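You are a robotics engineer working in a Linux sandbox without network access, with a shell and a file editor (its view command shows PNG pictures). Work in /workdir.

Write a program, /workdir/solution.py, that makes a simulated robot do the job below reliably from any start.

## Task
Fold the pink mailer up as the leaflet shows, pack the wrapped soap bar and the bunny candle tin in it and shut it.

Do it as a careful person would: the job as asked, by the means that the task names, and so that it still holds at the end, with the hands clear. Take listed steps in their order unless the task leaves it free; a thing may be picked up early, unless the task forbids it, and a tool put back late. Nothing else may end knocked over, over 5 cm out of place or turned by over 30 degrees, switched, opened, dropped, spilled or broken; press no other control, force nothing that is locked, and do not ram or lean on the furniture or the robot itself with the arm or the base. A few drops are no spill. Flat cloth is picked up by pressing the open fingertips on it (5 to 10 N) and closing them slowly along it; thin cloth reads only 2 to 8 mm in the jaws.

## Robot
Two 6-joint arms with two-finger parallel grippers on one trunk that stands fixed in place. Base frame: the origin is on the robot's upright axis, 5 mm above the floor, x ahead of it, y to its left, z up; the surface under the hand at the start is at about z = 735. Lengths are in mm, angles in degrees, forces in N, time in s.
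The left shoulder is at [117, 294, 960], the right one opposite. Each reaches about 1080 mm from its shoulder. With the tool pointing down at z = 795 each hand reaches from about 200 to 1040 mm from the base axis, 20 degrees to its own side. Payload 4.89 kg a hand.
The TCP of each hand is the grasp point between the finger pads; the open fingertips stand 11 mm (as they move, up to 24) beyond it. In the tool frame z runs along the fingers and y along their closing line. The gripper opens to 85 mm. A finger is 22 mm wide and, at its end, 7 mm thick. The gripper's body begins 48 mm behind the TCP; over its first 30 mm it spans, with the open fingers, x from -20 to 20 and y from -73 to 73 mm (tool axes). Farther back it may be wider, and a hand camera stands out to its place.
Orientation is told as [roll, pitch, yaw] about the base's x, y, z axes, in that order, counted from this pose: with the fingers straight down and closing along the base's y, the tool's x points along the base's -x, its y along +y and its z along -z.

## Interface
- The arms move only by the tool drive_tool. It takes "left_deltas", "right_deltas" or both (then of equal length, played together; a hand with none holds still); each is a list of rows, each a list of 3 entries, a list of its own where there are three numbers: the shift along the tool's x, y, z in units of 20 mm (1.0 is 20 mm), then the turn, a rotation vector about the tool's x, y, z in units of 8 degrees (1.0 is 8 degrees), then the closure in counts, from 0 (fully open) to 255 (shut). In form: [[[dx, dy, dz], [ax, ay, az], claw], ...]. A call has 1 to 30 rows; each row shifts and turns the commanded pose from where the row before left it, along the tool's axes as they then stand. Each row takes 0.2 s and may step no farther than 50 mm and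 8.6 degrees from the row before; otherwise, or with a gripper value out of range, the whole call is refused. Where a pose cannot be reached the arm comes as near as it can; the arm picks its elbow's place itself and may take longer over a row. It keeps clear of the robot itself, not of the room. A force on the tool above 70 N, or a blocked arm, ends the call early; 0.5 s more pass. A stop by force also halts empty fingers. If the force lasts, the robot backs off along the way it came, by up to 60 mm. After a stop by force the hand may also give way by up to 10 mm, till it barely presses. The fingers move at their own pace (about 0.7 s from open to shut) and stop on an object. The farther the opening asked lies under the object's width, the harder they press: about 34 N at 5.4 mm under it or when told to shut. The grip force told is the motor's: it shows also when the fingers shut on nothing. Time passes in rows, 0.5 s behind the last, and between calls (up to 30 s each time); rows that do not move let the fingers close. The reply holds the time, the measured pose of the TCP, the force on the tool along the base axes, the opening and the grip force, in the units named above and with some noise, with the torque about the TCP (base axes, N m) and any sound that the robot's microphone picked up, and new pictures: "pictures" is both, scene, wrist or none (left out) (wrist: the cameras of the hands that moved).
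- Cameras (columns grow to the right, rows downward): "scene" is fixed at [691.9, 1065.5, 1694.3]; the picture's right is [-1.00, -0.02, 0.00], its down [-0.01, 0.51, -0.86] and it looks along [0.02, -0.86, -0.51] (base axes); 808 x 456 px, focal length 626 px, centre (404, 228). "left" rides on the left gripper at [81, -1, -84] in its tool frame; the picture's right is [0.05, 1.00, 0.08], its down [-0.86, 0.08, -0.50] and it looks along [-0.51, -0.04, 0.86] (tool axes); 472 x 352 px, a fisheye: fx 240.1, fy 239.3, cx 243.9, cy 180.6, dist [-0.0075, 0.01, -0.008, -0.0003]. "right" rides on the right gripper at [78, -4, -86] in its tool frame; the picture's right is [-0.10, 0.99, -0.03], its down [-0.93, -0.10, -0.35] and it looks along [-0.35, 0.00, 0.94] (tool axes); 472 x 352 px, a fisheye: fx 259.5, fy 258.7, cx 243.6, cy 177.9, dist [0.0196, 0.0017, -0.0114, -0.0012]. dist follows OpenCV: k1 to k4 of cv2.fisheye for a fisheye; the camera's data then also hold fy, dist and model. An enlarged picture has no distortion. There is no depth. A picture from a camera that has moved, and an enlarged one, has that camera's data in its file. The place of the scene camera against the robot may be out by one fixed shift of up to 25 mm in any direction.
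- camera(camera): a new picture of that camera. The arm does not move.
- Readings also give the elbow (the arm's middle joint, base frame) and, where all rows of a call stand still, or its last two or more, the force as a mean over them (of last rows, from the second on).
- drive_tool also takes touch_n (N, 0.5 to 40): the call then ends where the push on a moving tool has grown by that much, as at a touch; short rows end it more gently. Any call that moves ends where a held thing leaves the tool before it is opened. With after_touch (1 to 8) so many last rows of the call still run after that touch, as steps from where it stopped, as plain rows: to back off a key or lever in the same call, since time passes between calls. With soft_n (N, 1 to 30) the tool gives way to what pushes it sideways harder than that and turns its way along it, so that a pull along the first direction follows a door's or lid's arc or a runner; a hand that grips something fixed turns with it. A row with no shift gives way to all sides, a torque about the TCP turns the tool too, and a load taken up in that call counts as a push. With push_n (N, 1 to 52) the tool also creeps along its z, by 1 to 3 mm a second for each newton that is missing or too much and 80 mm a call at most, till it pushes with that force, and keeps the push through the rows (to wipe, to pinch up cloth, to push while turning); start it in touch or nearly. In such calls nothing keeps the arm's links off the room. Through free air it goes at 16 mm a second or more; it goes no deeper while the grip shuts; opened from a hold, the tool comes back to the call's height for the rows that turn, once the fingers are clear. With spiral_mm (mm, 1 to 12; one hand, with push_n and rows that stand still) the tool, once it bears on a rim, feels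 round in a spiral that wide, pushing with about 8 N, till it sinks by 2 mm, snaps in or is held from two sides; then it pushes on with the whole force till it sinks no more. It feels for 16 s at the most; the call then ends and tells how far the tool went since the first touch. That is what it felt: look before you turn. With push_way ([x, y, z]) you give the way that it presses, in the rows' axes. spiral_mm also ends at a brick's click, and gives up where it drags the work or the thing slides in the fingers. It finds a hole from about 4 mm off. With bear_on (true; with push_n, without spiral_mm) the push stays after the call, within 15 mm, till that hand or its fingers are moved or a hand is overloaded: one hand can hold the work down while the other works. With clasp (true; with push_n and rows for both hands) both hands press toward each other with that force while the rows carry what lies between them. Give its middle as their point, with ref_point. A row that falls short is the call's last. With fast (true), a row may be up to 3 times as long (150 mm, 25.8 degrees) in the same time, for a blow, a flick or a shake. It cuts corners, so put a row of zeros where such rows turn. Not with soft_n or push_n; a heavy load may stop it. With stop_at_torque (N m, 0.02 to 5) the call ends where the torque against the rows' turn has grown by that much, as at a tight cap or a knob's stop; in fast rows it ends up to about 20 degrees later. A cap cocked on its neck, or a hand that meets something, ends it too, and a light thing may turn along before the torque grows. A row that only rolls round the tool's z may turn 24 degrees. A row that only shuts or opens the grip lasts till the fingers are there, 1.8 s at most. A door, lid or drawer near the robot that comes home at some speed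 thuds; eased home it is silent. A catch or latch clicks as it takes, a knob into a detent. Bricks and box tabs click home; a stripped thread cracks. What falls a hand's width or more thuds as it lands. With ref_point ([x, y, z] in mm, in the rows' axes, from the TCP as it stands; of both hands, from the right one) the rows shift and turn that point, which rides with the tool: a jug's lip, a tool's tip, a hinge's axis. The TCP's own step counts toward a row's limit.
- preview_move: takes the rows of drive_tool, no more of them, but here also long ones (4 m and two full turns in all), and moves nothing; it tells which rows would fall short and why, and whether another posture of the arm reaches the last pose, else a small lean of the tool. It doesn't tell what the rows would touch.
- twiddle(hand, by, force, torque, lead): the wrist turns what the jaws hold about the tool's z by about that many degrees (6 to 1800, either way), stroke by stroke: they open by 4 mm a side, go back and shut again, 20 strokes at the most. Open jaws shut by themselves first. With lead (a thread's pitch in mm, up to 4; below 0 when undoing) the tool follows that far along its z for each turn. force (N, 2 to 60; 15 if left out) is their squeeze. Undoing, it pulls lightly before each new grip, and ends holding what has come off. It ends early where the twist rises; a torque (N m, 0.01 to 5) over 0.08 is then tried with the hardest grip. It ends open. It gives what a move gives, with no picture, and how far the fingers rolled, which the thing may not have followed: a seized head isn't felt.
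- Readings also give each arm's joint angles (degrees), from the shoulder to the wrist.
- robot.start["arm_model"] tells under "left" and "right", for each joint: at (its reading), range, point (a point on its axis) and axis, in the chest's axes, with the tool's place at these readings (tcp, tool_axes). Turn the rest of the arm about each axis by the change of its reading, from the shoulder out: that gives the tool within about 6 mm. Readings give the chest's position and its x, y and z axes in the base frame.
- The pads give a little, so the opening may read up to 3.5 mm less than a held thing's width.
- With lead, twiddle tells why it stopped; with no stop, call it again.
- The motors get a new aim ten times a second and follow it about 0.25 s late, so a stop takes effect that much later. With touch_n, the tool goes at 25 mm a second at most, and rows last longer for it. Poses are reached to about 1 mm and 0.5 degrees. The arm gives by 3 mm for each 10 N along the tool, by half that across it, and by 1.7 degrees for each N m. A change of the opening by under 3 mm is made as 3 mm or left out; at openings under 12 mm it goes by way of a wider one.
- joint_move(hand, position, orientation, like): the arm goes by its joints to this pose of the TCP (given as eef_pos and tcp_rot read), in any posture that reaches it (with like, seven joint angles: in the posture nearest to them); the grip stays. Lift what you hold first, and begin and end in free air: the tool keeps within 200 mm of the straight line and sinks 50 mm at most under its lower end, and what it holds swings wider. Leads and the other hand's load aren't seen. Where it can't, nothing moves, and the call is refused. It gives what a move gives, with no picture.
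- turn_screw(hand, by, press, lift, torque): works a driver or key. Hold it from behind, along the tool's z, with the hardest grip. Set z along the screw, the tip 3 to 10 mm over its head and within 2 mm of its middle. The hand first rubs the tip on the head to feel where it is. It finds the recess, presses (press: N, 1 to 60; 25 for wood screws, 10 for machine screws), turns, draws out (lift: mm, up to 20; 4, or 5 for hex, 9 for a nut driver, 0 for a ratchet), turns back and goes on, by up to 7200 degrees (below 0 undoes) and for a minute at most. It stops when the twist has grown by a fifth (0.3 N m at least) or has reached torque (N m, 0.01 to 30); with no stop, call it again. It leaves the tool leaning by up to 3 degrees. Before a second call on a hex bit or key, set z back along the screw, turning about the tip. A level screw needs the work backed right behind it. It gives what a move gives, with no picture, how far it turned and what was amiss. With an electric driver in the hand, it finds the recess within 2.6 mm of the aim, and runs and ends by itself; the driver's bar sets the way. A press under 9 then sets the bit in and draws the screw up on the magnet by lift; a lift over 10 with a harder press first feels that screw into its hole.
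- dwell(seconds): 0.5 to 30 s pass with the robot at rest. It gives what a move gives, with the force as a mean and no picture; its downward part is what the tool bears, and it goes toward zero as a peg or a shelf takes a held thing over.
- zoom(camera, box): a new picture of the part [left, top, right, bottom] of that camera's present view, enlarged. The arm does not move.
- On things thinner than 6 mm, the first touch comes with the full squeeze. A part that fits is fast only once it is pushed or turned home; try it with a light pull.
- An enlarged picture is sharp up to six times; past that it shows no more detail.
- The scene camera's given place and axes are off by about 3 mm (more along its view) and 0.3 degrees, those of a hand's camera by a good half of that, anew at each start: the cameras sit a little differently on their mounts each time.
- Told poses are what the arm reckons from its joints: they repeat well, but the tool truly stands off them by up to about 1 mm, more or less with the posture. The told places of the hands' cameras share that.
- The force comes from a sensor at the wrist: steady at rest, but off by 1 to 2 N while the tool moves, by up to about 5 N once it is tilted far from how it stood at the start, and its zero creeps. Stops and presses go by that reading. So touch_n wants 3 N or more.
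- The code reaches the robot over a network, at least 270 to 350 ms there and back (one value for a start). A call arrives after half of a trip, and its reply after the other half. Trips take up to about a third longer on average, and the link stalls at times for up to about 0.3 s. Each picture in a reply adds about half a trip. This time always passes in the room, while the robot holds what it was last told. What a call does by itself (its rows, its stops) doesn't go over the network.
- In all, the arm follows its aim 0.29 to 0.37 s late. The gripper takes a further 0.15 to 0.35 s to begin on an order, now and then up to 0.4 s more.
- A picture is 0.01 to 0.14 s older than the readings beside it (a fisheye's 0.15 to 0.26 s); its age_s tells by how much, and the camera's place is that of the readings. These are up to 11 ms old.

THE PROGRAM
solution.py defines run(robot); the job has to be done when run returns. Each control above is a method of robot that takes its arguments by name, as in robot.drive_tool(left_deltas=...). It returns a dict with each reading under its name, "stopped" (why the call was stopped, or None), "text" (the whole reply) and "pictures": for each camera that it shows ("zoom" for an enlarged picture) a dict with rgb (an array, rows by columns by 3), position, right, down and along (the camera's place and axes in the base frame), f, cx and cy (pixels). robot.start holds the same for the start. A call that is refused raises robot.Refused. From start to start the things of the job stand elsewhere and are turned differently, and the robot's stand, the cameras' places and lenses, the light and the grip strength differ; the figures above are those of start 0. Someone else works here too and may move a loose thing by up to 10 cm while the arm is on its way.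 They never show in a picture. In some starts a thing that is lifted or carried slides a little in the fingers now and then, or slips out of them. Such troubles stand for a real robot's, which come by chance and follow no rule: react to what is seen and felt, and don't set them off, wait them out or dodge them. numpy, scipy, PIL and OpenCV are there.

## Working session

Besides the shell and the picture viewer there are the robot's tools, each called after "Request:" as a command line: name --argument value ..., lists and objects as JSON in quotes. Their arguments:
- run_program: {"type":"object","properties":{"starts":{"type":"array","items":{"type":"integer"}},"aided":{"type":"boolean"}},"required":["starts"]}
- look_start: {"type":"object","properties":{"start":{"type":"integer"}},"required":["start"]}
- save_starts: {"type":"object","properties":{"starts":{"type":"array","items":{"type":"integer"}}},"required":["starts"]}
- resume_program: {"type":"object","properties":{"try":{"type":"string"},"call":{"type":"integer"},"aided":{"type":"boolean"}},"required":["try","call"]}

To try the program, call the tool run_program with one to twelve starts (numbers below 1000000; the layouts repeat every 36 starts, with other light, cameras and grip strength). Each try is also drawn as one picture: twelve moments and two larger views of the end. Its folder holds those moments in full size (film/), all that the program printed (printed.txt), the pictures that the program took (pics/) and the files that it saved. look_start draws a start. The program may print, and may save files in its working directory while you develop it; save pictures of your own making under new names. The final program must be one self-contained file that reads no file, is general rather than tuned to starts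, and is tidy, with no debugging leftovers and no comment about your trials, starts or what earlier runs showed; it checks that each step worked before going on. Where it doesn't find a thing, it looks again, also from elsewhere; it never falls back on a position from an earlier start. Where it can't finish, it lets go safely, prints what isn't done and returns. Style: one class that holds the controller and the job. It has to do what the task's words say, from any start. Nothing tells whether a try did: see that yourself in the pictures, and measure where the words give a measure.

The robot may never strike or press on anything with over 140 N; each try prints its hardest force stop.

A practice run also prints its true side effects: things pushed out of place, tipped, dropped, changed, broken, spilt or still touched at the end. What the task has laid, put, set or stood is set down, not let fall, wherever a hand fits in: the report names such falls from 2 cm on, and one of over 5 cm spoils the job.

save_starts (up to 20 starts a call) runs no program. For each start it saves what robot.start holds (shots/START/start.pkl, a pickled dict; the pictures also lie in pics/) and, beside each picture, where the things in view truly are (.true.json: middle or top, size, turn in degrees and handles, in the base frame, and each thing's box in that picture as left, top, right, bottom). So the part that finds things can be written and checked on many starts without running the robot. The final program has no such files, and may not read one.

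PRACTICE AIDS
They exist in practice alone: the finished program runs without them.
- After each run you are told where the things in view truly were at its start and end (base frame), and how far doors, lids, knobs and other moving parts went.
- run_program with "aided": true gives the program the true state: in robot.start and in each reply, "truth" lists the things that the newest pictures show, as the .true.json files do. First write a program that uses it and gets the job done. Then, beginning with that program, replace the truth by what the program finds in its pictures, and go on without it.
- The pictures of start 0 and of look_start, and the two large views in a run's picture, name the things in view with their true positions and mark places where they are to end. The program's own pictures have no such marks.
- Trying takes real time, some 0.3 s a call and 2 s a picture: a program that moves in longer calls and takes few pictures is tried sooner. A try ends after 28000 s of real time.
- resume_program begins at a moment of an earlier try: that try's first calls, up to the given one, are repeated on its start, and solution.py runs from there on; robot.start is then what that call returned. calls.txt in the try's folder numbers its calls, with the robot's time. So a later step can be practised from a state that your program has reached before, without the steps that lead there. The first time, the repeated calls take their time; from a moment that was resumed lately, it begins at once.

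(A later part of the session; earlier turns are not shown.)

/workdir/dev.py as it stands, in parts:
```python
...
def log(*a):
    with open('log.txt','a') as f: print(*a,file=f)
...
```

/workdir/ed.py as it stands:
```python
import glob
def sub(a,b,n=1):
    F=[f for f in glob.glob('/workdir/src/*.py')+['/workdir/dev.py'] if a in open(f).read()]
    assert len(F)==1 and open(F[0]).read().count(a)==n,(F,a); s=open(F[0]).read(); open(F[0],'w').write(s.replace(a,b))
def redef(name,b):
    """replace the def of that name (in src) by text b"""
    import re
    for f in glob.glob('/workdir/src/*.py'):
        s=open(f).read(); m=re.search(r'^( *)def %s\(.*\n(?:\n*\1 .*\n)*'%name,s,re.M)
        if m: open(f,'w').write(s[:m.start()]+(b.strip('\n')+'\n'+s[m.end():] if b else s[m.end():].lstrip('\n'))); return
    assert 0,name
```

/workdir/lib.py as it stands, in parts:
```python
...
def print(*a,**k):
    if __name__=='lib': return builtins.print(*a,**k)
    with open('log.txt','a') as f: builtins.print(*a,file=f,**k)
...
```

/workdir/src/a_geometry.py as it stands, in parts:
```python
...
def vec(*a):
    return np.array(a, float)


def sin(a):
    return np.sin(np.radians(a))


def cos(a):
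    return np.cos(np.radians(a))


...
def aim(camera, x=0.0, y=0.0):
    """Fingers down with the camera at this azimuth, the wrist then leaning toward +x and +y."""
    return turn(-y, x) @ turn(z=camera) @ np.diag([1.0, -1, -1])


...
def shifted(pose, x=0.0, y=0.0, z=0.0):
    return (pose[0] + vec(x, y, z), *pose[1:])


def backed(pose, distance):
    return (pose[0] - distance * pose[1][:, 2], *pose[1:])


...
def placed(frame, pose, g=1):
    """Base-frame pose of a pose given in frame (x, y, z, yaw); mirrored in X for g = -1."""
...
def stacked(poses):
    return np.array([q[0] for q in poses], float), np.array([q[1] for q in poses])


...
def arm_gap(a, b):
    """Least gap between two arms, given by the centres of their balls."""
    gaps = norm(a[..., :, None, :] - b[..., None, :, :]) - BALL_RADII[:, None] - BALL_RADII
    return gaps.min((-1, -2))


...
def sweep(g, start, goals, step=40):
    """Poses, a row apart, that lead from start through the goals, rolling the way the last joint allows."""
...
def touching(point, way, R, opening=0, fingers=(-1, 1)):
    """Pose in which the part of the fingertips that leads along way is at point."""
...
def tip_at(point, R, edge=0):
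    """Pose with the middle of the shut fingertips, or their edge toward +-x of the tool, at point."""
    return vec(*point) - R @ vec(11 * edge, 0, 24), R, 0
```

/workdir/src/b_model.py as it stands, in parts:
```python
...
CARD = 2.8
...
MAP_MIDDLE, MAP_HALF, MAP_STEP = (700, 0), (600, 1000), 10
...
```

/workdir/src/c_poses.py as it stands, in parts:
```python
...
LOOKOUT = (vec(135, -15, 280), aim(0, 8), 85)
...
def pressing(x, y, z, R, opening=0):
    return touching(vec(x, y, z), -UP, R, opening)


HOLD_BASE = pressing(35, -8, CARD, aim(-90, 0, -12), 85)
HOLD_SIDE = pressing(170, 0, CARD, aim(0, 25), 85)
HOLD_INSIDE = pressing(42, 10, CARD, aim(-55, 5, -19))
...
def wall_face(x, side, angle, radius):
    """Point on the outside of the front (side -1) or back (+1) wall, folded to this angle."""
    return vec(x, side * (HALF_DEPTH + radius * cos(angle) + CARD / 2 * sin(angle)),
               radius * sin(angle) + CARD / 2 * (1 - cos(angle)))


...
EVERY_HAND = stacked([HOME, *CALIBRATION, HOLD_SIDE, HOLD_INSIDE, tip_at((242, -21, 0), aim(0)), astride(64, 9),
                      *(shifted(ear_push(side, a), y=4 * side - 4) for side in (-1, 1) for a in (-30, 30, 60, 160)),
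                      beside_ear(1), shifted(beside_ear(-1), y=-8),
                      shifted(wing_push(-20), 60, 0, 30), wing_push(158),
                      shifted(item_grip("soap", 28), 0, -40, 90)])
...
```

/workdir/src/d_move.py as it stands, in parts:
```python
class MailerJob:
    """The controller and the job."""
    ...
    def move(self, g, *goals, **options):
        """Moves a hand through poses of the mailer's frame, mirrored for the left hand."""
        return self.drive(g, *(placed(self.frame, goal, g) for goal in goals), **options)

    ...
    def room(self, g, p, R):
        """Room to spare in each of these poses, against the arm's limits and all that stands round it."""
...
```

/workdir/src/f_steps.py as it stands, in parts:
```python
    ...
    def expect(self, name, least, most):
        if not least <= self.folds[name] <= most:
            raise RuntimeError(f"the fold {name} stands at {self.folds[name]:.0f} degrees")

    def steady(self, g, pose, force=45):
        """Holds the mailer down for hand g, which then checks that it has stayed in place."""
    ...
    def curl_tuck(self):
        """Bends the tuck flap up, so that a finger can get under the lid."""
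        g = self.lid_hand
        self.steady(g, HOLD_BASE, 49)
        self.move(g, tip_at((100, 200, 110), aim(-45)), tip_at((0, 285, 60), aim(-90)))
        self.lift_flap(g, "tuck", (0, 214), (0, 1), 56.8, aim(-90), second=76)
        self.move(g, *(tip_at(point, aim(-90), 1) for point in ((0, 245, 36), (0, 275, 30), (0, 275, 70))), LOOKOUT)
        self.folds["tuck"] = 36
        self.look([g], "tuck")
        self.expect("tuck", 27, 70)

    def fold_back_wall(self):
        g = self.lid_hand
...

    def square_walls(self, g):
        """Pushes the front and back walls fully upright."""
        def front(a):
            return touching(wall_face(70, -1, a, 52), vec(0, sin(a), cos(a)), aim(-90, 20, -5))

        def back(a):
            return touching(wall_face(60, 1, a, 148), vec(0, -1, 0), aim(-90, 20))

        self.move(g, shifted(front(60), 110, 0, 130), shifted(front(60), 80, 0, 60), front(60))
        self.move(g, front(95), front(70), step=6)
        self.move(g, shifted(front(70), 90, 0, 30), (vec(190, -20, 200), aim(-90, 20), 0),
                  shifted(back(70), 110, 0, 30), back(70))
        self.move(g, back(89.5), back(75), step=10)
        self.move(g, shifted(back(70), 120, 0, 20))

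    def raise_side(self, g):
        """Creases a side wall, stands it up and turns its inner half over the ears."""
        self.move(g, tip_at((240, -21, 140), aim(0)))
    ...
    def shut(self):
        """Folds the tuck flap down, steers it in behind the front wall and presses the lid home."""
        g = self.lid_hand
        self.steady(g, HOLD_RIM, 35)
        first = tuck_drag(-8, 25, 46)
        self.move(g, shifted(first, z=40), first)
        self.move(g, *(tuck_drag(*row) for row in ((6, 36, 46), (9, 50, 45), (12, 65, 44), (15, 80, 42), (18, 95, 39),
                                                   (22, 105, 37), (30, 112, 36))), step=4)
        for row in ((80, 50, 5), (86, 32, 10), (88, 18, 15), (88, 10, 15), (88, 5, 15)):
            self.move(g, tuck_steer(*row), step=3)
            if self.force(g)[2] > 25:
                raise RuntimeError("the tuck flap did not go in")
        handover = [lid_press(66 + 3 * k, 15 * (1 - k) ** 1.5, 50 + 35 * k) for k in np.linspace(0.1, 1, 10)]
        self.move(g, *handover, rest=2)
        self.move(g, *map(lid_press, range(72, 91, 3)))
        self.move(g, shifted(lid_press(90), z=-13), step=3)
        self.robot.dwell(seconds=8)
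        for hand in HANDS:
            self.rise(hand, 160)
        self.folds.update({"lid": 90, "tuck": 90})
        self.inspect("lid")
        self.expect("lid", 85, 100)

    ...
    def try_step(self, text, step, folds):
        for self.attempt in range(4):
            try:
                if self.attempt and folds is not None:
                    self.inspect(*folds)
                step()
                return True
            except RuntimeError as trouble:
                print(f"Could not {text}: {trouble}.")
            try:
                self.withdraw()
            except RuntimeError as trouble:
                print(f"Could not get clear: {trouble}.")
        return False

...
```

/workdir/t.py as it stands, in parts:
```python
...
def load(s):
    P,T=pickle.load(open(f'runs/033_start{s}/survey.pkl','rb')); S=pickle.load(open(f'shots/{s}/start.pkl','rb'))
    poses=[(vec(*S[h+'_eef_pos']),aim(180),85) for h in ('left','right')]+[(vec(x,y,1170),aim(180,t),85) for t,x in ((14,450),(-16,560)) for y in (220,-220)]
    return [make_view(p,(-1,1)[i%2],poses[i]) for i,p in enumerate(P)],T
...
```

```bash
cd /workdir && grep -E "spot" runs/067_start1122/log.txt | cut -c1-150; awk '/^== 3/{c=1} /^== 5/{c=0} c' runs/067_start1122/log.txt | tr -s ' ' | cut -c1-150; echo; awk '/^== 8/{c++} c==1' runs/067_start1123/log.txt | tr -s ' '| cut -c1-150 | head -24
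```

```text
== 2 move the mailer to a free spot #0 call 26 t62 cpu4 [ 611.6 -350.3  734.   322.7]
   spot 15 [ 492.  -116.9  730.7 -106. ] [235. 560.] 1
== 3 measure the mailer's place #0 call 38 t96 cpu7 [ 491.7 -118.9 734. -106. ]
#39 calibrate:1251 l e[0 0 1] F[1 0 0] o0 
#40 calibrate:1253 r e[0 0 0] F[1 0 0] o85 
#42 calibrate:1253 r e[0 0 0] F[0 1 0] o85 
#44 calibrate:1253 r e[ 0 -1 0] F[0 0 0] o85 
#46 calibrate:1251 r e[ 0 -1 0] F[ 0 -1 0] o0 
#47 calibrate:1253 l e[0 0 0] F[0 0 0] o85 
#49 calibrate:1253 l e[-1 -1 0] F[0 1 0] o85 
#51 calibrate:1253 l e[-1 0 0] F[0 0 0] o85 
#53 gather:730 r e[ 0 -1 0] F[ 1 -1 1] o85 l e[-1 0 0] F[0 0 0] o85 
 fit#53 n6 q0.98 ft:90 | P@[-0.5 -0.4 2. ] y0.0 t0 fw=89 lfe=-16 rfe=-16 [-1.1 1.5 0.2 0.1 -0.2 -0.1] [ 1.5 1.1 -1. 0.1 0.1 0. ]
== 4 curl the tuck flap #0 call 53 t135 cpu8 [ 492.2 -116.6 734. -106. ]
#54 hold:735 l e[-1 -1 -1] F[0 1 0] o85 
#55 hold:736 l e[-2 0 -1] F[0 0 0] o85 
#56 hold:738 l e[ 0 1 14] F[-2 -5 33] o85 
#57 hold:743 l e[ 0 3 21] F[-1 -4 47] o85 
 scan ft 90
 fit#58 n1 q0.97 ft:91 | P@[-0.4 -0.1 2. ] y0.0 t0 fw=89 lfe=-16 rfe=-16
#59 curl_tuck:1263 r e[1 0 0] F[0 0 0] o0 
#60 lift_flap:1174 r e[1 0 3] F[ 1 -1 7] o0 
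#61 lift_flap:1180 r e[1 5 3] F[ 0 14 5] o0 
#62 lift_flap:1182 r e[3 3 0] F[2 9 1] o0 P@[ -1.3 -11.9 2. ] y-1.0 t0 l=7 tf=4 
#63 lift_flap:1185 r e[ 0 -1 0] F[1 0 0] o0 l=-0 tf=1 
#64 lift_flap:1187 r e[ 0 -1 0] F[1 0 1] o0 
#65 lift_flap:1190 r e[ 1 -1 0] F[ 0 -1 0] o0 
#66 curl_tuck:1265 r e[ 0 -2 -1] F[1 0 0] o85 
 scan ft 90
 scan tk 3
 fit#67 n1 q0.97 ft:91 | P@[-1.7 0.9 2. ] y-0.2 t0 fw=89 lfe=-16 rfe=-16
FAIL 4 RuntimeError('the fold tuck stands at 3 degrees')
 ! 68 stopped in row 4 (left hand): the held thing left the tool; the comman
#69 withdraw:766 l e[-1 -1 0] F[0 0 0] o85 
#69 withdraw:766 l e[-1 -1 0] F[0 0 0] o85 
#70 rise:711 l e[ 0 -1 0] F[0 1 0] o85 
#71 gather:730 r e[0 0 0] F[1 0 0] o85 l e[0 0 0] F[0 0 0] o85 
 scan ft 90.0685585789715
 scan tk 0
 fit#73 n2 q0.97 ft:90 | P@[-0.5 -0.3 2. ] y-0.1 t0 fw=89 lfe=-16 rfe=-16
== 4 curl the tuck flap #1 call 73 t181 cpu10 [ 480.2 -112.6 734. -106.9]
#74 hold:735 l e[0 0 0] F[0 0 0] o85 
#75 hold:736 l e[0 1 0] F[0 1 0] o85 
#76 hold:738 l e[ 1 1 14] F[-2 -6 31] o85 
#77 hold:743 l e[ 1 3 22] F[-2 -4 47] o85 
 scan ft 90
 fit#78 n1 q0.99 ft:90 | P@[-1.2 0.9 2. ] y-0.2 t0 fw=89 lfe=-16 rfe=-16
#79 curl_tuck:1263 r e[0 0 1] F[0 0 0] o0 
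#80 lift_flap:1174 r e[1 0 4] F[ 1 -2 6] o0 
#81 lift_flap:1180 r e[1 5 3] F[ 0 12 3] o0 
#82 lift_flap:1182 r e[2 5 3] F[ 2 12 4] o0 P@[-1.1 -2.4 2. ] y-0.1 t0 tf=35 
#83 lift_flap:1185 r e[1 0 0] F[1 0 1] o0 tf=14 
#84 lift_flap:1187 r e[0 0 0] F[1 0 0] o0 
#85 lift_flap:1190 r e[1 2 1] F[1 4 0] o0 l=5 tf=68 
#86 curl_tuck:1265 r e[0 0 0] F[1 0 1] o85 l=0 
 scan ft 90
 scan tk 30
 fit#87 n1 q0.97 ft:91 | P@[-0.6 0.9 2. ] y0.4 t0 fw=89 lfe=-16 rfe=-16
```

```bash
cd /workdir && grep -E "  spot" runs/067_start1123/log.txt | cut -c1-150; awk '/^== 1/{c=1} /^== 2/{c=0} /^== 4/{c=1} c' runs/067_start1123/log.txt | grep -E "==|lift_flap:11(74|80|82|90)|hold:7(38|43)|!|FAIL" | tr -s ' ' | cut -c1-130; echo; grep -h -A14 "^== 4" runs/05[79]_*/log.txt | grep -E "tf=3" | tr -s ' ' | cut -c1-100 | head -20; sed -n '150,200p' runs/066_start1123/calls.txt | cut -c1-90
```

```text
   spot 36 [ 562.5 -174.2  731.3  -90. ] [160. 515.] 1
== 1 fold the front wall up #0 call 8 t7 cpu2 [ 811.7 -133.7 731.3 180.7]
#12 hold:738 r e[ 0 1 15] F[ 7 -1 34] o0 
#13 hold:743 r e[-2 1 20] F[ 2 -2 43] o0 
#15 lift_flap:1174 l e[0 0 5] F[-1 0 6] o0 
#16 lift_flap:1180 l e[-1 -9 3] F[ 2 -21 8] o0 
#17 lift_flap:1182 l e[-1 -6 3] F[ -1 -14 7] o0 fw=38 
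#20 lift_flap:1190 l e[-1 -2 1] F[-1 -6 2] o0 P@[ 3.3 -3.8 3.6] y0.5 t3 bw=3 fw=58 
== 4 curl the tuck flap #0 call 52 t131 cpu8 [ 564.1 -178.8 734.4 -90.2]
#55 hold:738 l e[ 1 0 15] F[-4 -3 29] o85 
#56 hold:743 l e[ 2 1 23] F[-4 -3 45] o85 
#59 lift_flap:1174 r e[-1 -1 3] F[1 1 4] o0 
#60 lift_flap:1180 r e[0 4 3] F[ 0 17 2] o0 
 ! 61 stopped in row 8 (left hand): the force on the tool passed its limit a
#61 lift_flap:1182 r e[0 0 0] F[0 0 0] o0 P@[-1. -4.8 0.6] y0.1 t0 
FAIL 4 RuntimeError('a move was stopped (stopped in row 8 (left hand): the force on the tool passed its limit at 70 N (the reading
== 4 curl the tuck flap #1 call 68 t165 cpu9 [ 559.6 -178.1 734.4 -90.7]
#71 hold:738 l e[ 1 1 14] F[-4 -3 28] o85 
#72 hold:743 l e[ 2 2 24] F[-3 -3 45] o85 
#75 lift_flap:1174 r e[1 0 3] F[ 0 -1 4] o0 
#76 lift_flap:1180 r e[1 5 3] F[ 0 13 1] o0 
#77 lift_flap:1182 r e[2 3 2] F[ 2 11 1] o0 P@[ -1.4 -11.4 0.6] y-0.4 t0 l=8 tf=6 
#80 lift_flap:1190 r e[1 0 1] F[1 0 0] o0 
FAIL 4 RuntimeError('the fold tuck stands at 0 degrees')
== 4 curl the tuck flap #2 call 87 t211 cpu11 [ 548.7 -177.2 734.4 -91.5]
#90 hold:738 l e[ 1 2 14] F[-4 -3 30] o85 
#91 hold:743 l e[ 2 3 22] F[-3 -4 46] o85 
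#94 lift_flap:1174 r e[2 0 2] F[ 1 -1 3] o0 
#95 lift_flap:1180 r e[2 5 3] F[-1 13 3] o0 
#96 lift_flap:1182 r e[2 3 2] F[ 2 10 0] o0 P@[ -1.1 -11.3 0.6] y-0.6 t0 l=7 tf=5 
#99 lift_flap:1190 r e[0 0 1] F[0 0 0] o0 
FAIL 4 RuntimeError('the fold tuck stands at 0 degrees')

#62 lift_flap:1171 l e[-2 5 6] F[ 1 17 8] o0 tf=39 
#77 lift_flap:1171 r e[1 6 4] F[ 3 14 3] o0 P@[-1.4 -2. 1.8] y-0.1 t0 tf=35 
#59 lift_flap:1171 r e[4 5 5] F[ 3 14 5] o0 tf=37 
#61 lift_flap:1171 r e[3 5 4] F[ 5 15 6] o0 P@[ 0.1 -1.5 2.1] y-1.1 t0 tf=36 
#61 lift_flap:1171 r e[4 6 4] F[ 3 17 6] o0 P@[-0.9 -1.3 1.8] y-0.5 t0 tf=36 
#60 lift_flap:1171 l e[-2 5 5] F[-2 16 7] o0 tf=38 
#61 lift_flap:1171 r e[1 4 4] F[ 3 13 4] o0 P@[ 2.5 -3.7 1.8] y-0.1 t0 tf=36 
#69 lift_flap:1171 r e[2 6 4] F[ 3 13 4] o0 P@[ 0. -2.5 1.5] y-0.4 t0 tf=35 
#59 lift_flap:1171 r e[3 5 3] F[ 4 14 3] o0 P@[ 1. -3.8 1.2] y-0.9 t0 tf=35 
#81 lift_flap:1171 r e[1 5 6] F[ 2 14 5] o0 tf=38 
#60 lift_flap:1171 r e[3 7 4] F[ 2 13 5] o0 tf=36 
#60 lift_flap:1171 l e[-2 6 5] F[ 1 15 5] o0 tf=38 
#64 lift_flap:1171 r e[1 4 6] F[ 2 15 5] o0 P@[-0.1 -2.1 0.9] y-0.7 t0 tf=38 
#71 lift_flap:1171 r e[2 4 5] F[ 4 11 3] o0 P@[ 1.9 -3.8 1.3] y-0.4 t0 tf=36 
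#62 lift_flap:1171 r e[1 4 4] F[ 3 11 4] o0 P@[ 0.1 -2.9 1.2] y-0.3 t0 tf=36 
#72 lift_flap:1171 l e[-2 5 4] F[-4 14 4] o0 P@[-0.5 -3.5 1.3] y0.7 t0 tf=36 
#73 lift_flap:1171 r e[1 5 6] F[ 2 18 9] o0 tf=39 
#73 lift_flap:1171 r e[2 4 5] F[ 4 14 6] o0 P@[ 0. -2.2 1.8] y-0.1 t0 tf=37 
#61 lift_flap:1171 l e[-2 4 6] F[-4 14 6] o0 P@[ 0.1 -1.9 1.6] y1.6 t0 tf=38 
#71 lift_flap:1171 r e[2 5 5] F[ 4 15 6] o0 P@[-0.2 -3.3 1. ] y-0.7 t0 tf=37 
150 403.1 s drive_tool
151 405.2 s drive_tool
152 406.9 s drive_tool
153 411.9 s drive_tool
154 412.2 s camera
155 412.6 s camera
156 419.3 s drive_tool
157 420.6 s drive_tool
158 422.9 s drive_tool
159 424.2 s drive_tool
160 425.3 s drive_tool
161 425.6 s camera
162 431.6 s drive_tool
163 434.5 s drive_tool
164 438.2 s drive_tool
165 441.1 s drive_tool
166 442.9 s drive_tool
167 446.4 s drive_tool
168 449.3 s drive_tool
169 450.6 s drive_tool
170 454.4 s drive_tool
171 460.6 s drive_tool
172 462.5 s drive_tool
173 465.6 s drive_tool
174 470.1 s drive_tool
175 474.4 s drive_tool
176 476.7 s drive_tool
177 479.0 s drive_tool
178 481.2 s drive_tool
179 482.9 s drive_tool
180 487.9 s drive_tool
181 488.2 s camera
182 488.6 s camera
183 494.4 s drive_tool
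184 495.7 s drive_tool
185 498.0 s drive_tool
186 499.3 s drive_tool
187 500.4 s drive_tool
188 500.7 s camera
189 506.7 s drive_tool
190 509.6 s drive_tool
191 513.5 s drive_tool
192 516.4 s drive_tool
193 518.1 s drive_tool
194 521.6 s drive_tool
195 524.5 s drive_tool
196 525.8 s drive_tool
197 530.0 s drive_tool
198 536.3 s drive_tool
199 538.2 s drive_tool
200 541.3 s drive_tool
```

View /workdir/runs/066_start1123/film.png

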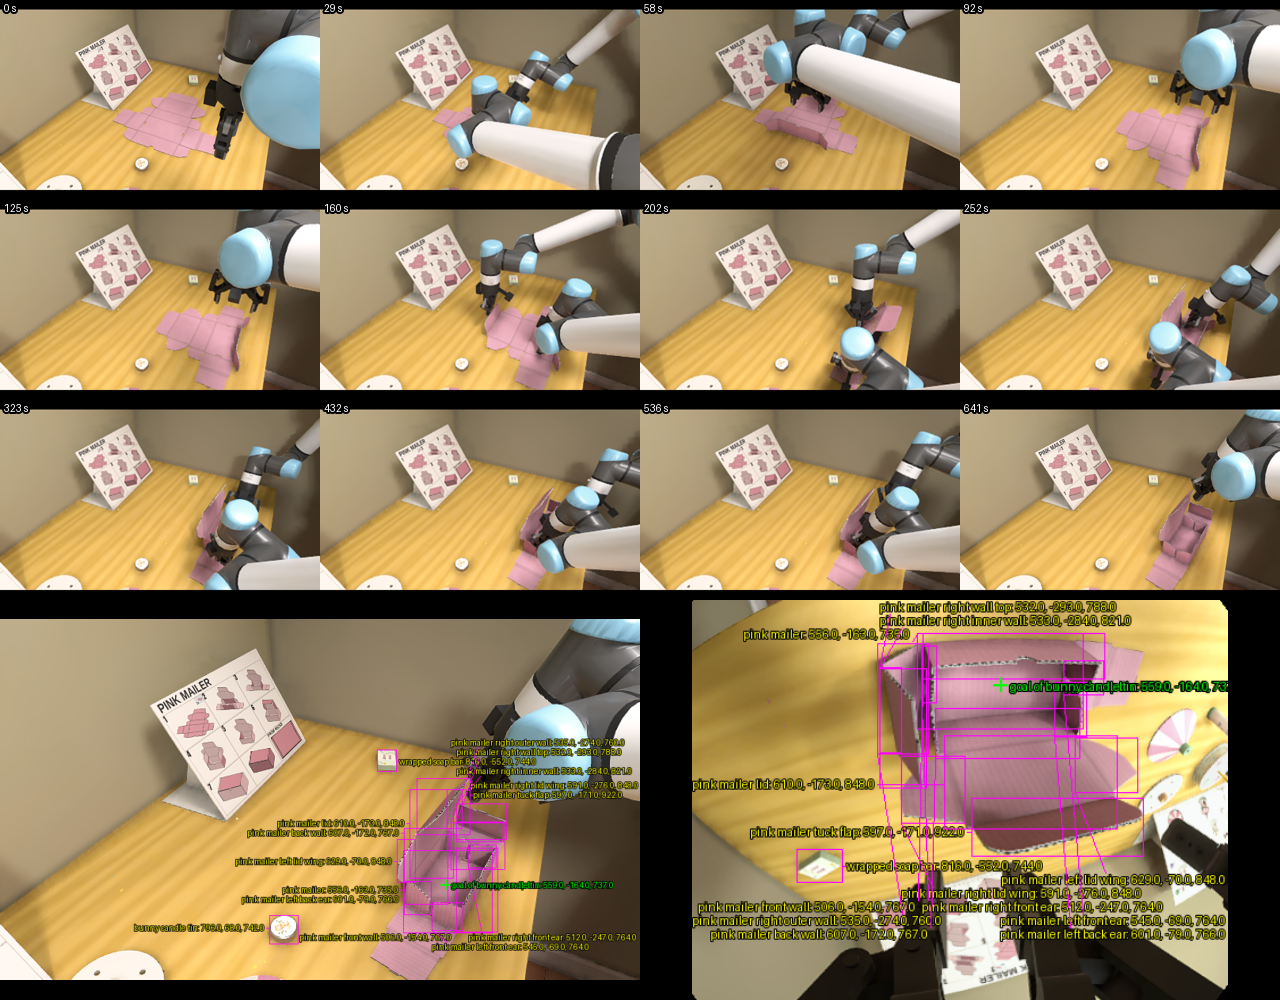

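```bash
cd /workdir && sed -n '122,153p' runs/066_start1123/calls.txt | awk '{printf "%s:%s%s ", $1,$2,substr($4,1,1)} NF>4{print $0}'; echo; cat > peek.py <<'E'
def run(robot):
    print(robot.start['text'][:0], robot.start.get('stopped'), robot.start['right_eef_pos'], robot.start['right_contact_force'], robot.start['left_contact_force'])
    T={}
    for c in ('right','left','scene'):
        for t in robot.camera(camera=c).get('truth') or []: T[t['name']]=t
    print(' '.join('%s=%.1f'%(''.join(w[0] for w in n.split()[2:]),t['now']) for n,t in T.items() if 'now' in t and 'mailer' in n))
E
cp peek.py solution.py
```

```text
122:325.5d 123:327.4d 124:331.5d 125:331.7c 126:332.2c 127:338.2d 128:339.7d 129:342.0d 130:343.3d 131:343.6c 132:348.9d 133:352.6d 134:356.3d 135:359.2d 136:360.9d 137:364.4d 138:367.3d 139:369.0d 140:372.3d 141:374.0d 142:375.3d 143:378.7d 144:385.0d 145:386.9d 146:390.0d 147:394.5d 148:398.8d 149:400.9d 150:403.1d 151:405.2d 152:406.9d 153:411.9d 
```

Request:
resume_program --try "066_start1123" --call 148 --aided true

```text
start 1123: the program ran to its end; ended at 400 s after 3 calls; force stops 1, the hardest at 78 N; side effects: gift mailer is still touched; gift mailer right inner is still touched; picture: runs/068_start1123/film.png
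truly, at the start (base frame, mm): pink mailer middle [807.0, -132.0, 735.0], turned -179.0 degrees; wrapped soap bar middle [816.0, -552.0, 744.0], turned 111.0 degrees; pink mailer inside top [807.0, -136.0, 737.0], turned -179.0 degrees; bunny candle tin middle [796.0, 68.0, 742.0], turned 131.0 degrees; pink mailer right lid wing middle [705.0, -297.0, 735.0], turned to 0.0 degrees (shut 90.0, open 0.0); pink mailer tuck flap middle [811.0, -374.0, 735.0], turned to -0.0 degrees (shut 90.0, open 0.0); pink mailer lid middle [810.0, -296.0, 735.0], turned to -0.0 degrees (shut 90.0, open 0.0); striped carousel roof middle [756.0, 221.0, 759.0], turned -120.0 degrees; flowered carousel column middle [714.0, 339.0, 786.0], turned -86.0 degrees; pink mailer right back ear middle [696.0, -215.0, 735.0], turned to 0.0 degrees (shut 90.0, open 0.0); pink mailer right front ear middle [694.0, -52.0, 735.0], turned to -0.0 degrees (shut 90.0, open 0.0); pink mailer right inner wall middle [614.0, -134.0, 735.0], turned to -0.0 degrees (shut 90.0, open 0.0); pink mailer right wall top middle [647.0, -134.0, 735.0], turned to -0.0 degrees (shut 90.0, open 0.0); pink mailer back wall middle [809.0, -215.0, 735.0], turned to -0.0 degrees (shut 90.0, open 0.0); pink mailer right outer wall middle [682.0, -133.0, 735.0], turned to -0.0 degrees (shut 90.0, open 0.0); pink mailer front wall middle [806.0, -49.0, 735.0], turned to 0.0 degrees (shut 90.0, open 0.0)
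truly, at the end (base frame, mm): pink mailer middle [559.0, -178.0, 735.0], turned -97.0 degrees; wrapped soap bar middle [816.0, -552.0, 744.0], turned 111.0 degrees; bunny candle tin middle [796.0, 68.0, 742.0], turned 131.0 degrees; pink mailer right wall top middle [548.0, -267.0, 800.0], turned to 71.0 degrees (shut 90.0, open 0.0); pink mailer right inner wall middle [552.0, -234.0, 800.0], turned to 20.9 degrees (shut 90.0, open 0.0); pink mailer back wall middle [611.0, -184.0, 767.0], turned to 88.3 degrees (shut 90.0, open 0.0); pink mailer left back ear middle [600.0, -92.0, 766.0], turned to 87.9 degrees (shut 90.0, open 0.0); pink mailer right outer wall middle [547.0, -270.0, 767.0], turned to 89.9 degrees (shut 90.0, open 0.0); pink mailer right lid wing middle [600.0, -289.0, 848.0], turned to 0.1 degrees (shut 90.0, open 0.0); pink mailer left front ear middle [543.0, -84.0, 764.0], turned to 88.1 degrees (shut 90.0, open 0.0); pink mailer right front ear middle [520.0, -264.0, 764.0], turned to 89.8 degrees (shut 90.0, open 0.0); pink mailer front wall middle [510.0, -171.0, 767.0], turned to 92.7 degrees (shut 90.0, open 0.0); pink mailer left outer wall middle [575.0, -54.0, 736.0], turned to 0.1 degrees (shut 90.0, open 0.0); pink mailer lid middle [614.0, -185.0, 848.0], turned to -0.2 degrees (shut 90.0, open 0.0); pink mailer left lid wing middle [627.0, -81.0, 848.0], turned to 0.2 degrees (shut 90.0, open 0.0); pink mailer left wall top middle [580.0, -19.0, 736.0], turned to -0.8 degrees (shut 90.0, open 0.0)
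truly, parts that move: pink mailer right lid wing turns from 90 (shut) to 0 (open) degrees: 0 at the start, 0 to 0.2 on the way, 0.1 at the end; pink mailer tuck flap turns from 90 (shut) to 0 (open) degrees: -0 at the start, -0 to 69.7 on the way, 32.8 at the end; pink mailer lid turns from 90 (shut) to 0 (open) degrees: -0 at the start, -2.5 to 13.6 on the way, -0.2 at the end; pink mailer right back ear turns from 90 (shut) to 0 (open) degrees: 0 at the start, -30.3 to 155 on the way, 89.5 at the end; pink mailer right front ear turns from 90 (shut) to 0 (open) degrees: -0 at the start, -56.7 to 162.2 on the way, 89.8 at the end; pink mailer right inner wall turns from 90 (shut) to 0 (open) degrees: -0 at the start, -0 to 22.2 on the way, 20.9 at the end; pink mailer right wall top turns from 90 (shut) to 0 (open) degrees: -0 at the start, -0.7 to 71 on the way, 71 at the end; pink mailer back wall turns from 90 (shut) to 0 (open) degrees: -0 at the start, -0.1 to 148.9 on the way, 88.3 at the end
 stopped in row 18 (right hand): the force on the tool passed its limit at 78 N (the readings are from after the stop); the commanded pose is now the measured one [550.4, -266.9, 825.7] [-0.2, -6.7, 8.3] [0.2, 1.9, 6.6]
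rwt=71.0 riw=20.9 bw=88.3 lbe=87.9 row=89.9 rlw=0.1 rbe=89.5 lfe=88.1 rfe=89.8 fw=92.7 low=0.1 l=-0.2 llw=0.2 lwt=-0.8
```

```bash
cd /workdir && ls runs/068_start1123/pics | tail -6; python3 -c "
import cv2,glob,numpy as np
P=sorted(glob.glob('runs/068_start1123/pics/*.png'))[-3:]
a,b,c=[cv2.imread(p) for p in P]
cv2.imwrite('v/a.png',np.hstack([a,b]))"; for d in runs/059_*; do awk '/^== 8/{c=1} /^== 9/{c=0} c' $d/log.txt | grep -oE "(fw|bw)=[0-9]+" | tr '\n' ' '; echo; done
```

```text
186_right.json
186_right.png
187_left.json
187_left.png
188_scene.json
188_scene.png
bw=84 fw=85 fw=91 bw=89 
bw=85 fw=85 fw=91 bw=89 
bw=82 fw=84 fw=89 bw=88 
bw=82 fw=84 fw=88 bw=88 
fw=82 bw=82 fw=82 fw=86 bw=86 bw=88 fw=88 
bw=84 fw=83 fw=87 bw=88 
bw=85 fw=85 fw=91 bw=89 
bw=81 fw=84 fw=88 bw=88 
bw=83 fw=84 fw=89 bw=88 
bw=83 fw=85 fw=90 bw=88 
```

View /workdir/v/a.png

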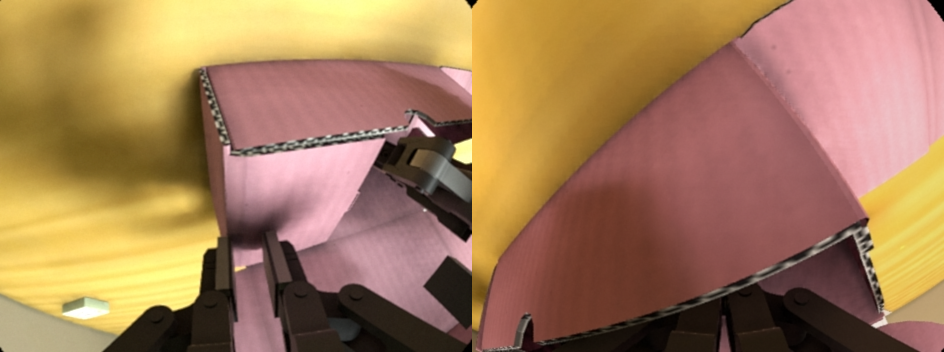

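```bash
cd /workdir && export OMP_NUM_THREADS=1 OPENBLAS_NUM_THREADS=1 && cat > t27.py <<'E'
exec(open('/workdir/vw.py').read().split("if __name__")[0])
J={}
for d in sorted(glob.glob('runs/0[456]*/state4.pkl')):
    st,n=pickle.load(open(d,'rb')); j=MailerJob(Rb); j.__dict__.update(st)
    if j.heights is None or j.table is None or len(j.table)!=4: continue
    J[int(d.split('start')[1].split('/')[0])%36]=j
for j in J.values():
    solid=np.arange(0,700,MAP_STEP)[:,None,None]<j.heights; solid[0,0,0]=True; j.distances=(ndimage.distance_transform_edt(~solid)-.5)*MAP_STEP
print(len(J))
for x,y,lean,x2 in ((35,-8,12,0),(35,135,20,0),(35,135,28,0),(35,135,35,0),(35,135,42,0),(30,132,32,15),(45,132,32,10)):
  o=[]
  for j in J.values():
    g=j.lid_hand; H=pressing(x,y,CARD,aim(-90,0,-lean),85)
    r,b=j.room(g,*stacked([placed(j.frame,q,g) for q in [tip_at(p,aim(-90),1) for p in ((x2,279,0),(x2,253,28),(x2,228,35))]]))
    _,b3=j.room(g,*stacked([placed(j.frame,q,g) for q in (LOOKOUT,tip_at((100,200,110),aim(-45)))]))
    r2,b2=j.room(-g,*stacked([placed(j.frame,q,-g) for q in (H,backed(H,70))]))
    o.append((r2.min(),arm_gap(b,b2[:1]).min(),*arm_gap(b3,b2[:1])))
  print(x,y,lean,x2,np.percentile(o,[0,50],axis=0).T.ravel())
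E
python3 t27.py; awk '/^== 8/{c++} c==1' runs/067_start1122/log.txt | tr -s ' '| cut -c1-170 | grep -vE "scan|fit" | head -12; grep -E "^== " runs/067_start1122/log.txt | cut -c1-100 | tail -7
```

```text
36
35 -8 12 0 [103.1 126.6  76.6  93.2 104.  104.  121.7 137.9]
35 135 20 0 [ 71.4 123.1  -4.2  -4.2 110.9 110.9  69.4  69.4]
35 135 28 0 [ 64.9 115.7   2.1   2.1 104.4 104.4  79.1  79.1]
35 135 35 0 [ 55.3  80.1  11.9  11.9 107.  107.   85.7  85.7]
35 135 42 0 [ 34.5  34.5  24.2  24.2 117.1 117.1  94.2  94.2]
30 132 32 15 [ 63.2  99.   15.3  15.3 100.  100.   79.9  79.9]
45 132 32 10 [ 50.9  99.   22.3  22.3 114.5 114.5  91.8  91.8]
== 8 roll the right side wall in #0 call 146 t390 cpu18 [ 469.6 -110.2 734. -111. ]
#147 roll_side:1363 l e[0 0 1] F[1 0 0] o0 
#148 hold:736 l e[0 0 1] F[0 0 0] o0 
#149 hold:738 l e[ 0 1 12] F[-1 -5 24] o0 
#150 hold:743 l e[ 0 2 22] F[ 0 -5 42] o0 
#152 square_walls:1318 r e[1 0 0] F[0 1 2] o0 ROOM-197
#153 square_walls:1319 r e[1 0 0] F[0 1 1] o0 fw=90 
 !! ["right hand out of reach, approached as far as the arm can: row 3 (row 3: the arm would meet the robot's body; short by 21.0 mm and 0.0 degrees)"]
#154 square_walls:1320 r e[0 0 0] F[0 0 1] o0 ROOM-77
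FAIL 8 RuntimeError('a move was stopped (out of reach)')
#155 withdraw:766 r e[ 0 -1 0] F[0 0 1] o0 ROOM-139
#156 rise:711 r e[ 0 0 -1] F[1 0 1] o0 ROOM-139
== 4 curl the tuck flap #1 call 73 t181 cpu10 [ 480.2 -112.6  734.  -106.9]
== 5 fold the back wall up #0 call 87 t219 cpu11 [ 477.  -112.3  734.  -107.4]
== 6 fold the right ears in #0 call 108 t284 cpu13 [ 469.3 -110.   734.  -111.1]
== 7 fold the left ears in #0 call 127 t336 cpu15 [ 469.5 -110.2  734.  -111. ]
== 8 roll the right side wall in #0 call 146 t390 cpu18 [ 469.6 -110.2  734.  -111. ]
== 8 roll the right side wall in #1 call 161 t428 cpu20 [ 469.8 -110.2  734.  -111. ]
== 8 roll the right side wall in #2 call 176 t465 cpu22 [ 469.9 -110.7  734.  -111.1]
```

```bash
cd /workdir && export OMP_NUM_THREADS=1 OPENBLAS_NUM_THREADS=1 && grep -hE "ROOM" runs/067_start1122/log.txt | awk '{print $2,$3,$NF}' | sort -u | tr '\n' ';'; echo; grep -E "ROOM" runs/05[79]_*/log.txt runs/061*/log.txt | awk '{split($1,a,"/"); print substr(a[2],10),$2,$NF}' | sort -u | tr '\n' ';' | cut -c1-900; cat > e1.py <<'E'
from ed import *
sub('''HOLD_BASE = pressing''','''HOLD_LID = pressing(40, 132, CARD, aim(-90, 0, -33), 85)
HOLD_BASE = pressing''')
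sub('''        self.steady(g, HOLD_BASE, 49)
        self.move(g, tip_at((100, 200, 110), aim(-45)), tip_at((0, 285, 60), aim(-90)))
''','''        self.steady(g, HOLD_LID)
        self.move(g, tip_at((100, 200, 110), aim(-45)), tip_at((0, 285, 60), aim(-90)))
''')
sub('''        self.expect("tuck", 27, 70)
''','''        self.expect("tuck", 27, 70)
        self.move(-g, shifted(HOLD_LID, z=6), backed(HOLD_LID, 90), backed(HOLD_BASE, 120))
''')
sub('''        g = self.lid_hand
        self.move(g, *(tip_at((x, 252, z)''','''        g = self.lid_hand
        self.steady(g, HOLD_BASE, 49)
        self.move(g, *(tip_at((x, 252, z)''')
sub('''        self.move(g, front(95), front(70), step=6)
''','''        self.move(g, front(90), step=6)
        self.move(g, front(70), step=6)
''')
E
python3 e1.py; cat > t30.py <<'E'
exec(open('/workdir/vw.py').read().split("if __name__")[0])
st,n=pickle.load(open('runs/067_start1122/state8.pkl','rb')); j=MailerJob(Rb); j.__dict__.update(st)
solid=np.arange(0,700,MAP_STEP)[:,None,None]<j.heights; solid[0,0,0]=True; j.distances=(ndimage.distance_transform_edt(~solid)-.5)*MAP_STEP
print(); print(j.room(1,*placed(j.frame,EVERY_HAND,1))[0].round())
for lx,ly in ((20,-5),(20,0),(12,0)):
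    def front(a): return touching(wall_face(70, -1, a, 52), vec(0, sin(a), cos(a)), aim(-90, lx, ly))
    W=[shifted(front(60), 110, 0, 130), shifted(front(60), 80, 0, 60), front(60),front(90),shifted(front(70), 90, 0, 30),shifted(front(70), 20, 0, 50),shifted(front(70),80,40,130),(vec(190, -20, 200), aim(-90, 20), 0)]
    r,b=j.room(1,*stacked([placed(j.frame,q) for q in W])); b2=j.room(-1,*stacked([placed(j.frame,HOLD_INSIDE,-1)]))[1]
    print(lx,ly,r.round(),arm_gap(b,b2).round())
g=1;H=placed(j.frame,HOLD_LID,-1); b2=j.room(-1,*stacked([H]))[1]
for a,b in ((tip_at((100, 200, 110), aim(-45)), tip_at((0, 285, 60), aim(-90))),(tip_at((0,275,70),aim(-90),1),LOOKOUT)):
    print(arm_gap(j.room(1,*stacked(sweep(1,placed(j.frame,a),[placed(j.frame,b)])))[1],b2).round())
E
python3 t30.py
```

```text
fold_ears:1300 r ROOM-1;fold_ears:1301 r ROOM-19;gather:730 r ROOM-77;gather:730 r ROOM-84;rise:711 r ROOM-139;rise:711 r ROOM-148;square_walls:1318 r ROOM-196;square_walls:1318 r ROOM-197;square_walls:1320 r ROOM-76;square_walls:1320 r ROOM-77;withdraw:766 r ROOM-139;withdraw:766 r ROOM-148;
1038 fold_wing:1500 ROOM-353;1038 fold_wing:1500 ROOM-700;1038 fold_wing:1501 ROOM-143;1038 gather:722 ROOM-104;1038 rise:703 ROOM-127;1038 withdraw:758 ROOM-127;294 press_side:1329 ROOM-10;294 press_side:1335 ROOM-10;294 press_side:1335 ROOM-11;294 press_side:1335 ROOM-12;294 press_side:1335 ROOM-9;294 square_walls:1305 ROOM-36;303 fold_ears:1290 ROOM-3;310 rise:703 ROOM-4;312 rise:703 ROOM-9;313 rise:703 ROOM-2;314 rise:703 ROOM-9;

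[ 55. 157. 128. 102.  39. 122.  40.  62.  17.  -1. -48. 126.  81.  72.  43. 108.  58. -33.  98.  74.  66.]
20 -5 [-196.  -50.   38.   62.  -77.   36.   28.   41.] [161. 135.  60.  50. 141.  74. 128. 162.]
20 0 [-110.    5.   53.   76.    4.   55.   45.   41.] [161. 134.  56.  47. 140.  73. 129. 162.]
12 0 [11. 37. 70. 94. 35. 69. 74. 41.] [147. 121.  47.  36. 128.  61. 116. 162.]
[80. 75. 75. 80. 78. 66. 60.]
[ 69.  75.  63.  60.  67.  61.  57.  56.  64.  74.  88.  98. 110.]
```

```bash
cd /workdir && cat > e1.py <<'E'
from ed import *
redef('square_walls','''
    def square_walls(self, g):
        """Pushes the front and back walls just upright, so that the inner side wall fits between them."""
        def front(a):
            return touching(wall_face(70, -1, a, 52), vec(0, sin(a), cos(a)), R)

        def back(a):
            return touching(wall_face(60, 1, a, 148), vec(0, -1, 0), R)

        R = aim(-90, 20)
        between = (vec(190, -20, 200), R, 0)
        self.move(g, between, shifted(front(65), 20, 0, 50), front(65))
        self.move(g, front(90), step=6)
        self.move(g, front(70), shifted(front(70), 20, 0, 50), between, shifted(back(70), 110, 0, 30), back(70))
        self.move(g, back(89.5), back(75), step=10)
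        self.move(g, shifted(back(70), 120, 0, 20))
''')
sub('for self.attempt in range(4):','for self.attempt in range(6):')
sub('self.expect("lid", 85, 100)','self.expect("lid", 80, 100)')
E
python3 e1.py; RETRY=1 ./mk 10; cat > T <<'E'
#!/bin/bash
for d in runs/$1_*; do echo "## $d"; awk '/^== 4/{c=1} /^== 5/{c=0} c' $d/log.txt | grep -E "lift_flap.*(tf=|P@| l=)|GAP|ROOM" | tr -s ' ' | cut -c1-110; grep -E "^== [456]" $d/log.txt | grep -oE "\[.*" | tr -s ' '| tr '\n' ' '; awk '/^== 8/{c=1} /^== 9/{c=0} c' $d/log.txt | grep -oE "(fw|bw)=[0-9]+" | tr '\n' ' '; echo; grep FAIL $d/log.txt | cut -c1-130; done
E
chmod +x T
```

```text
(no output)
```

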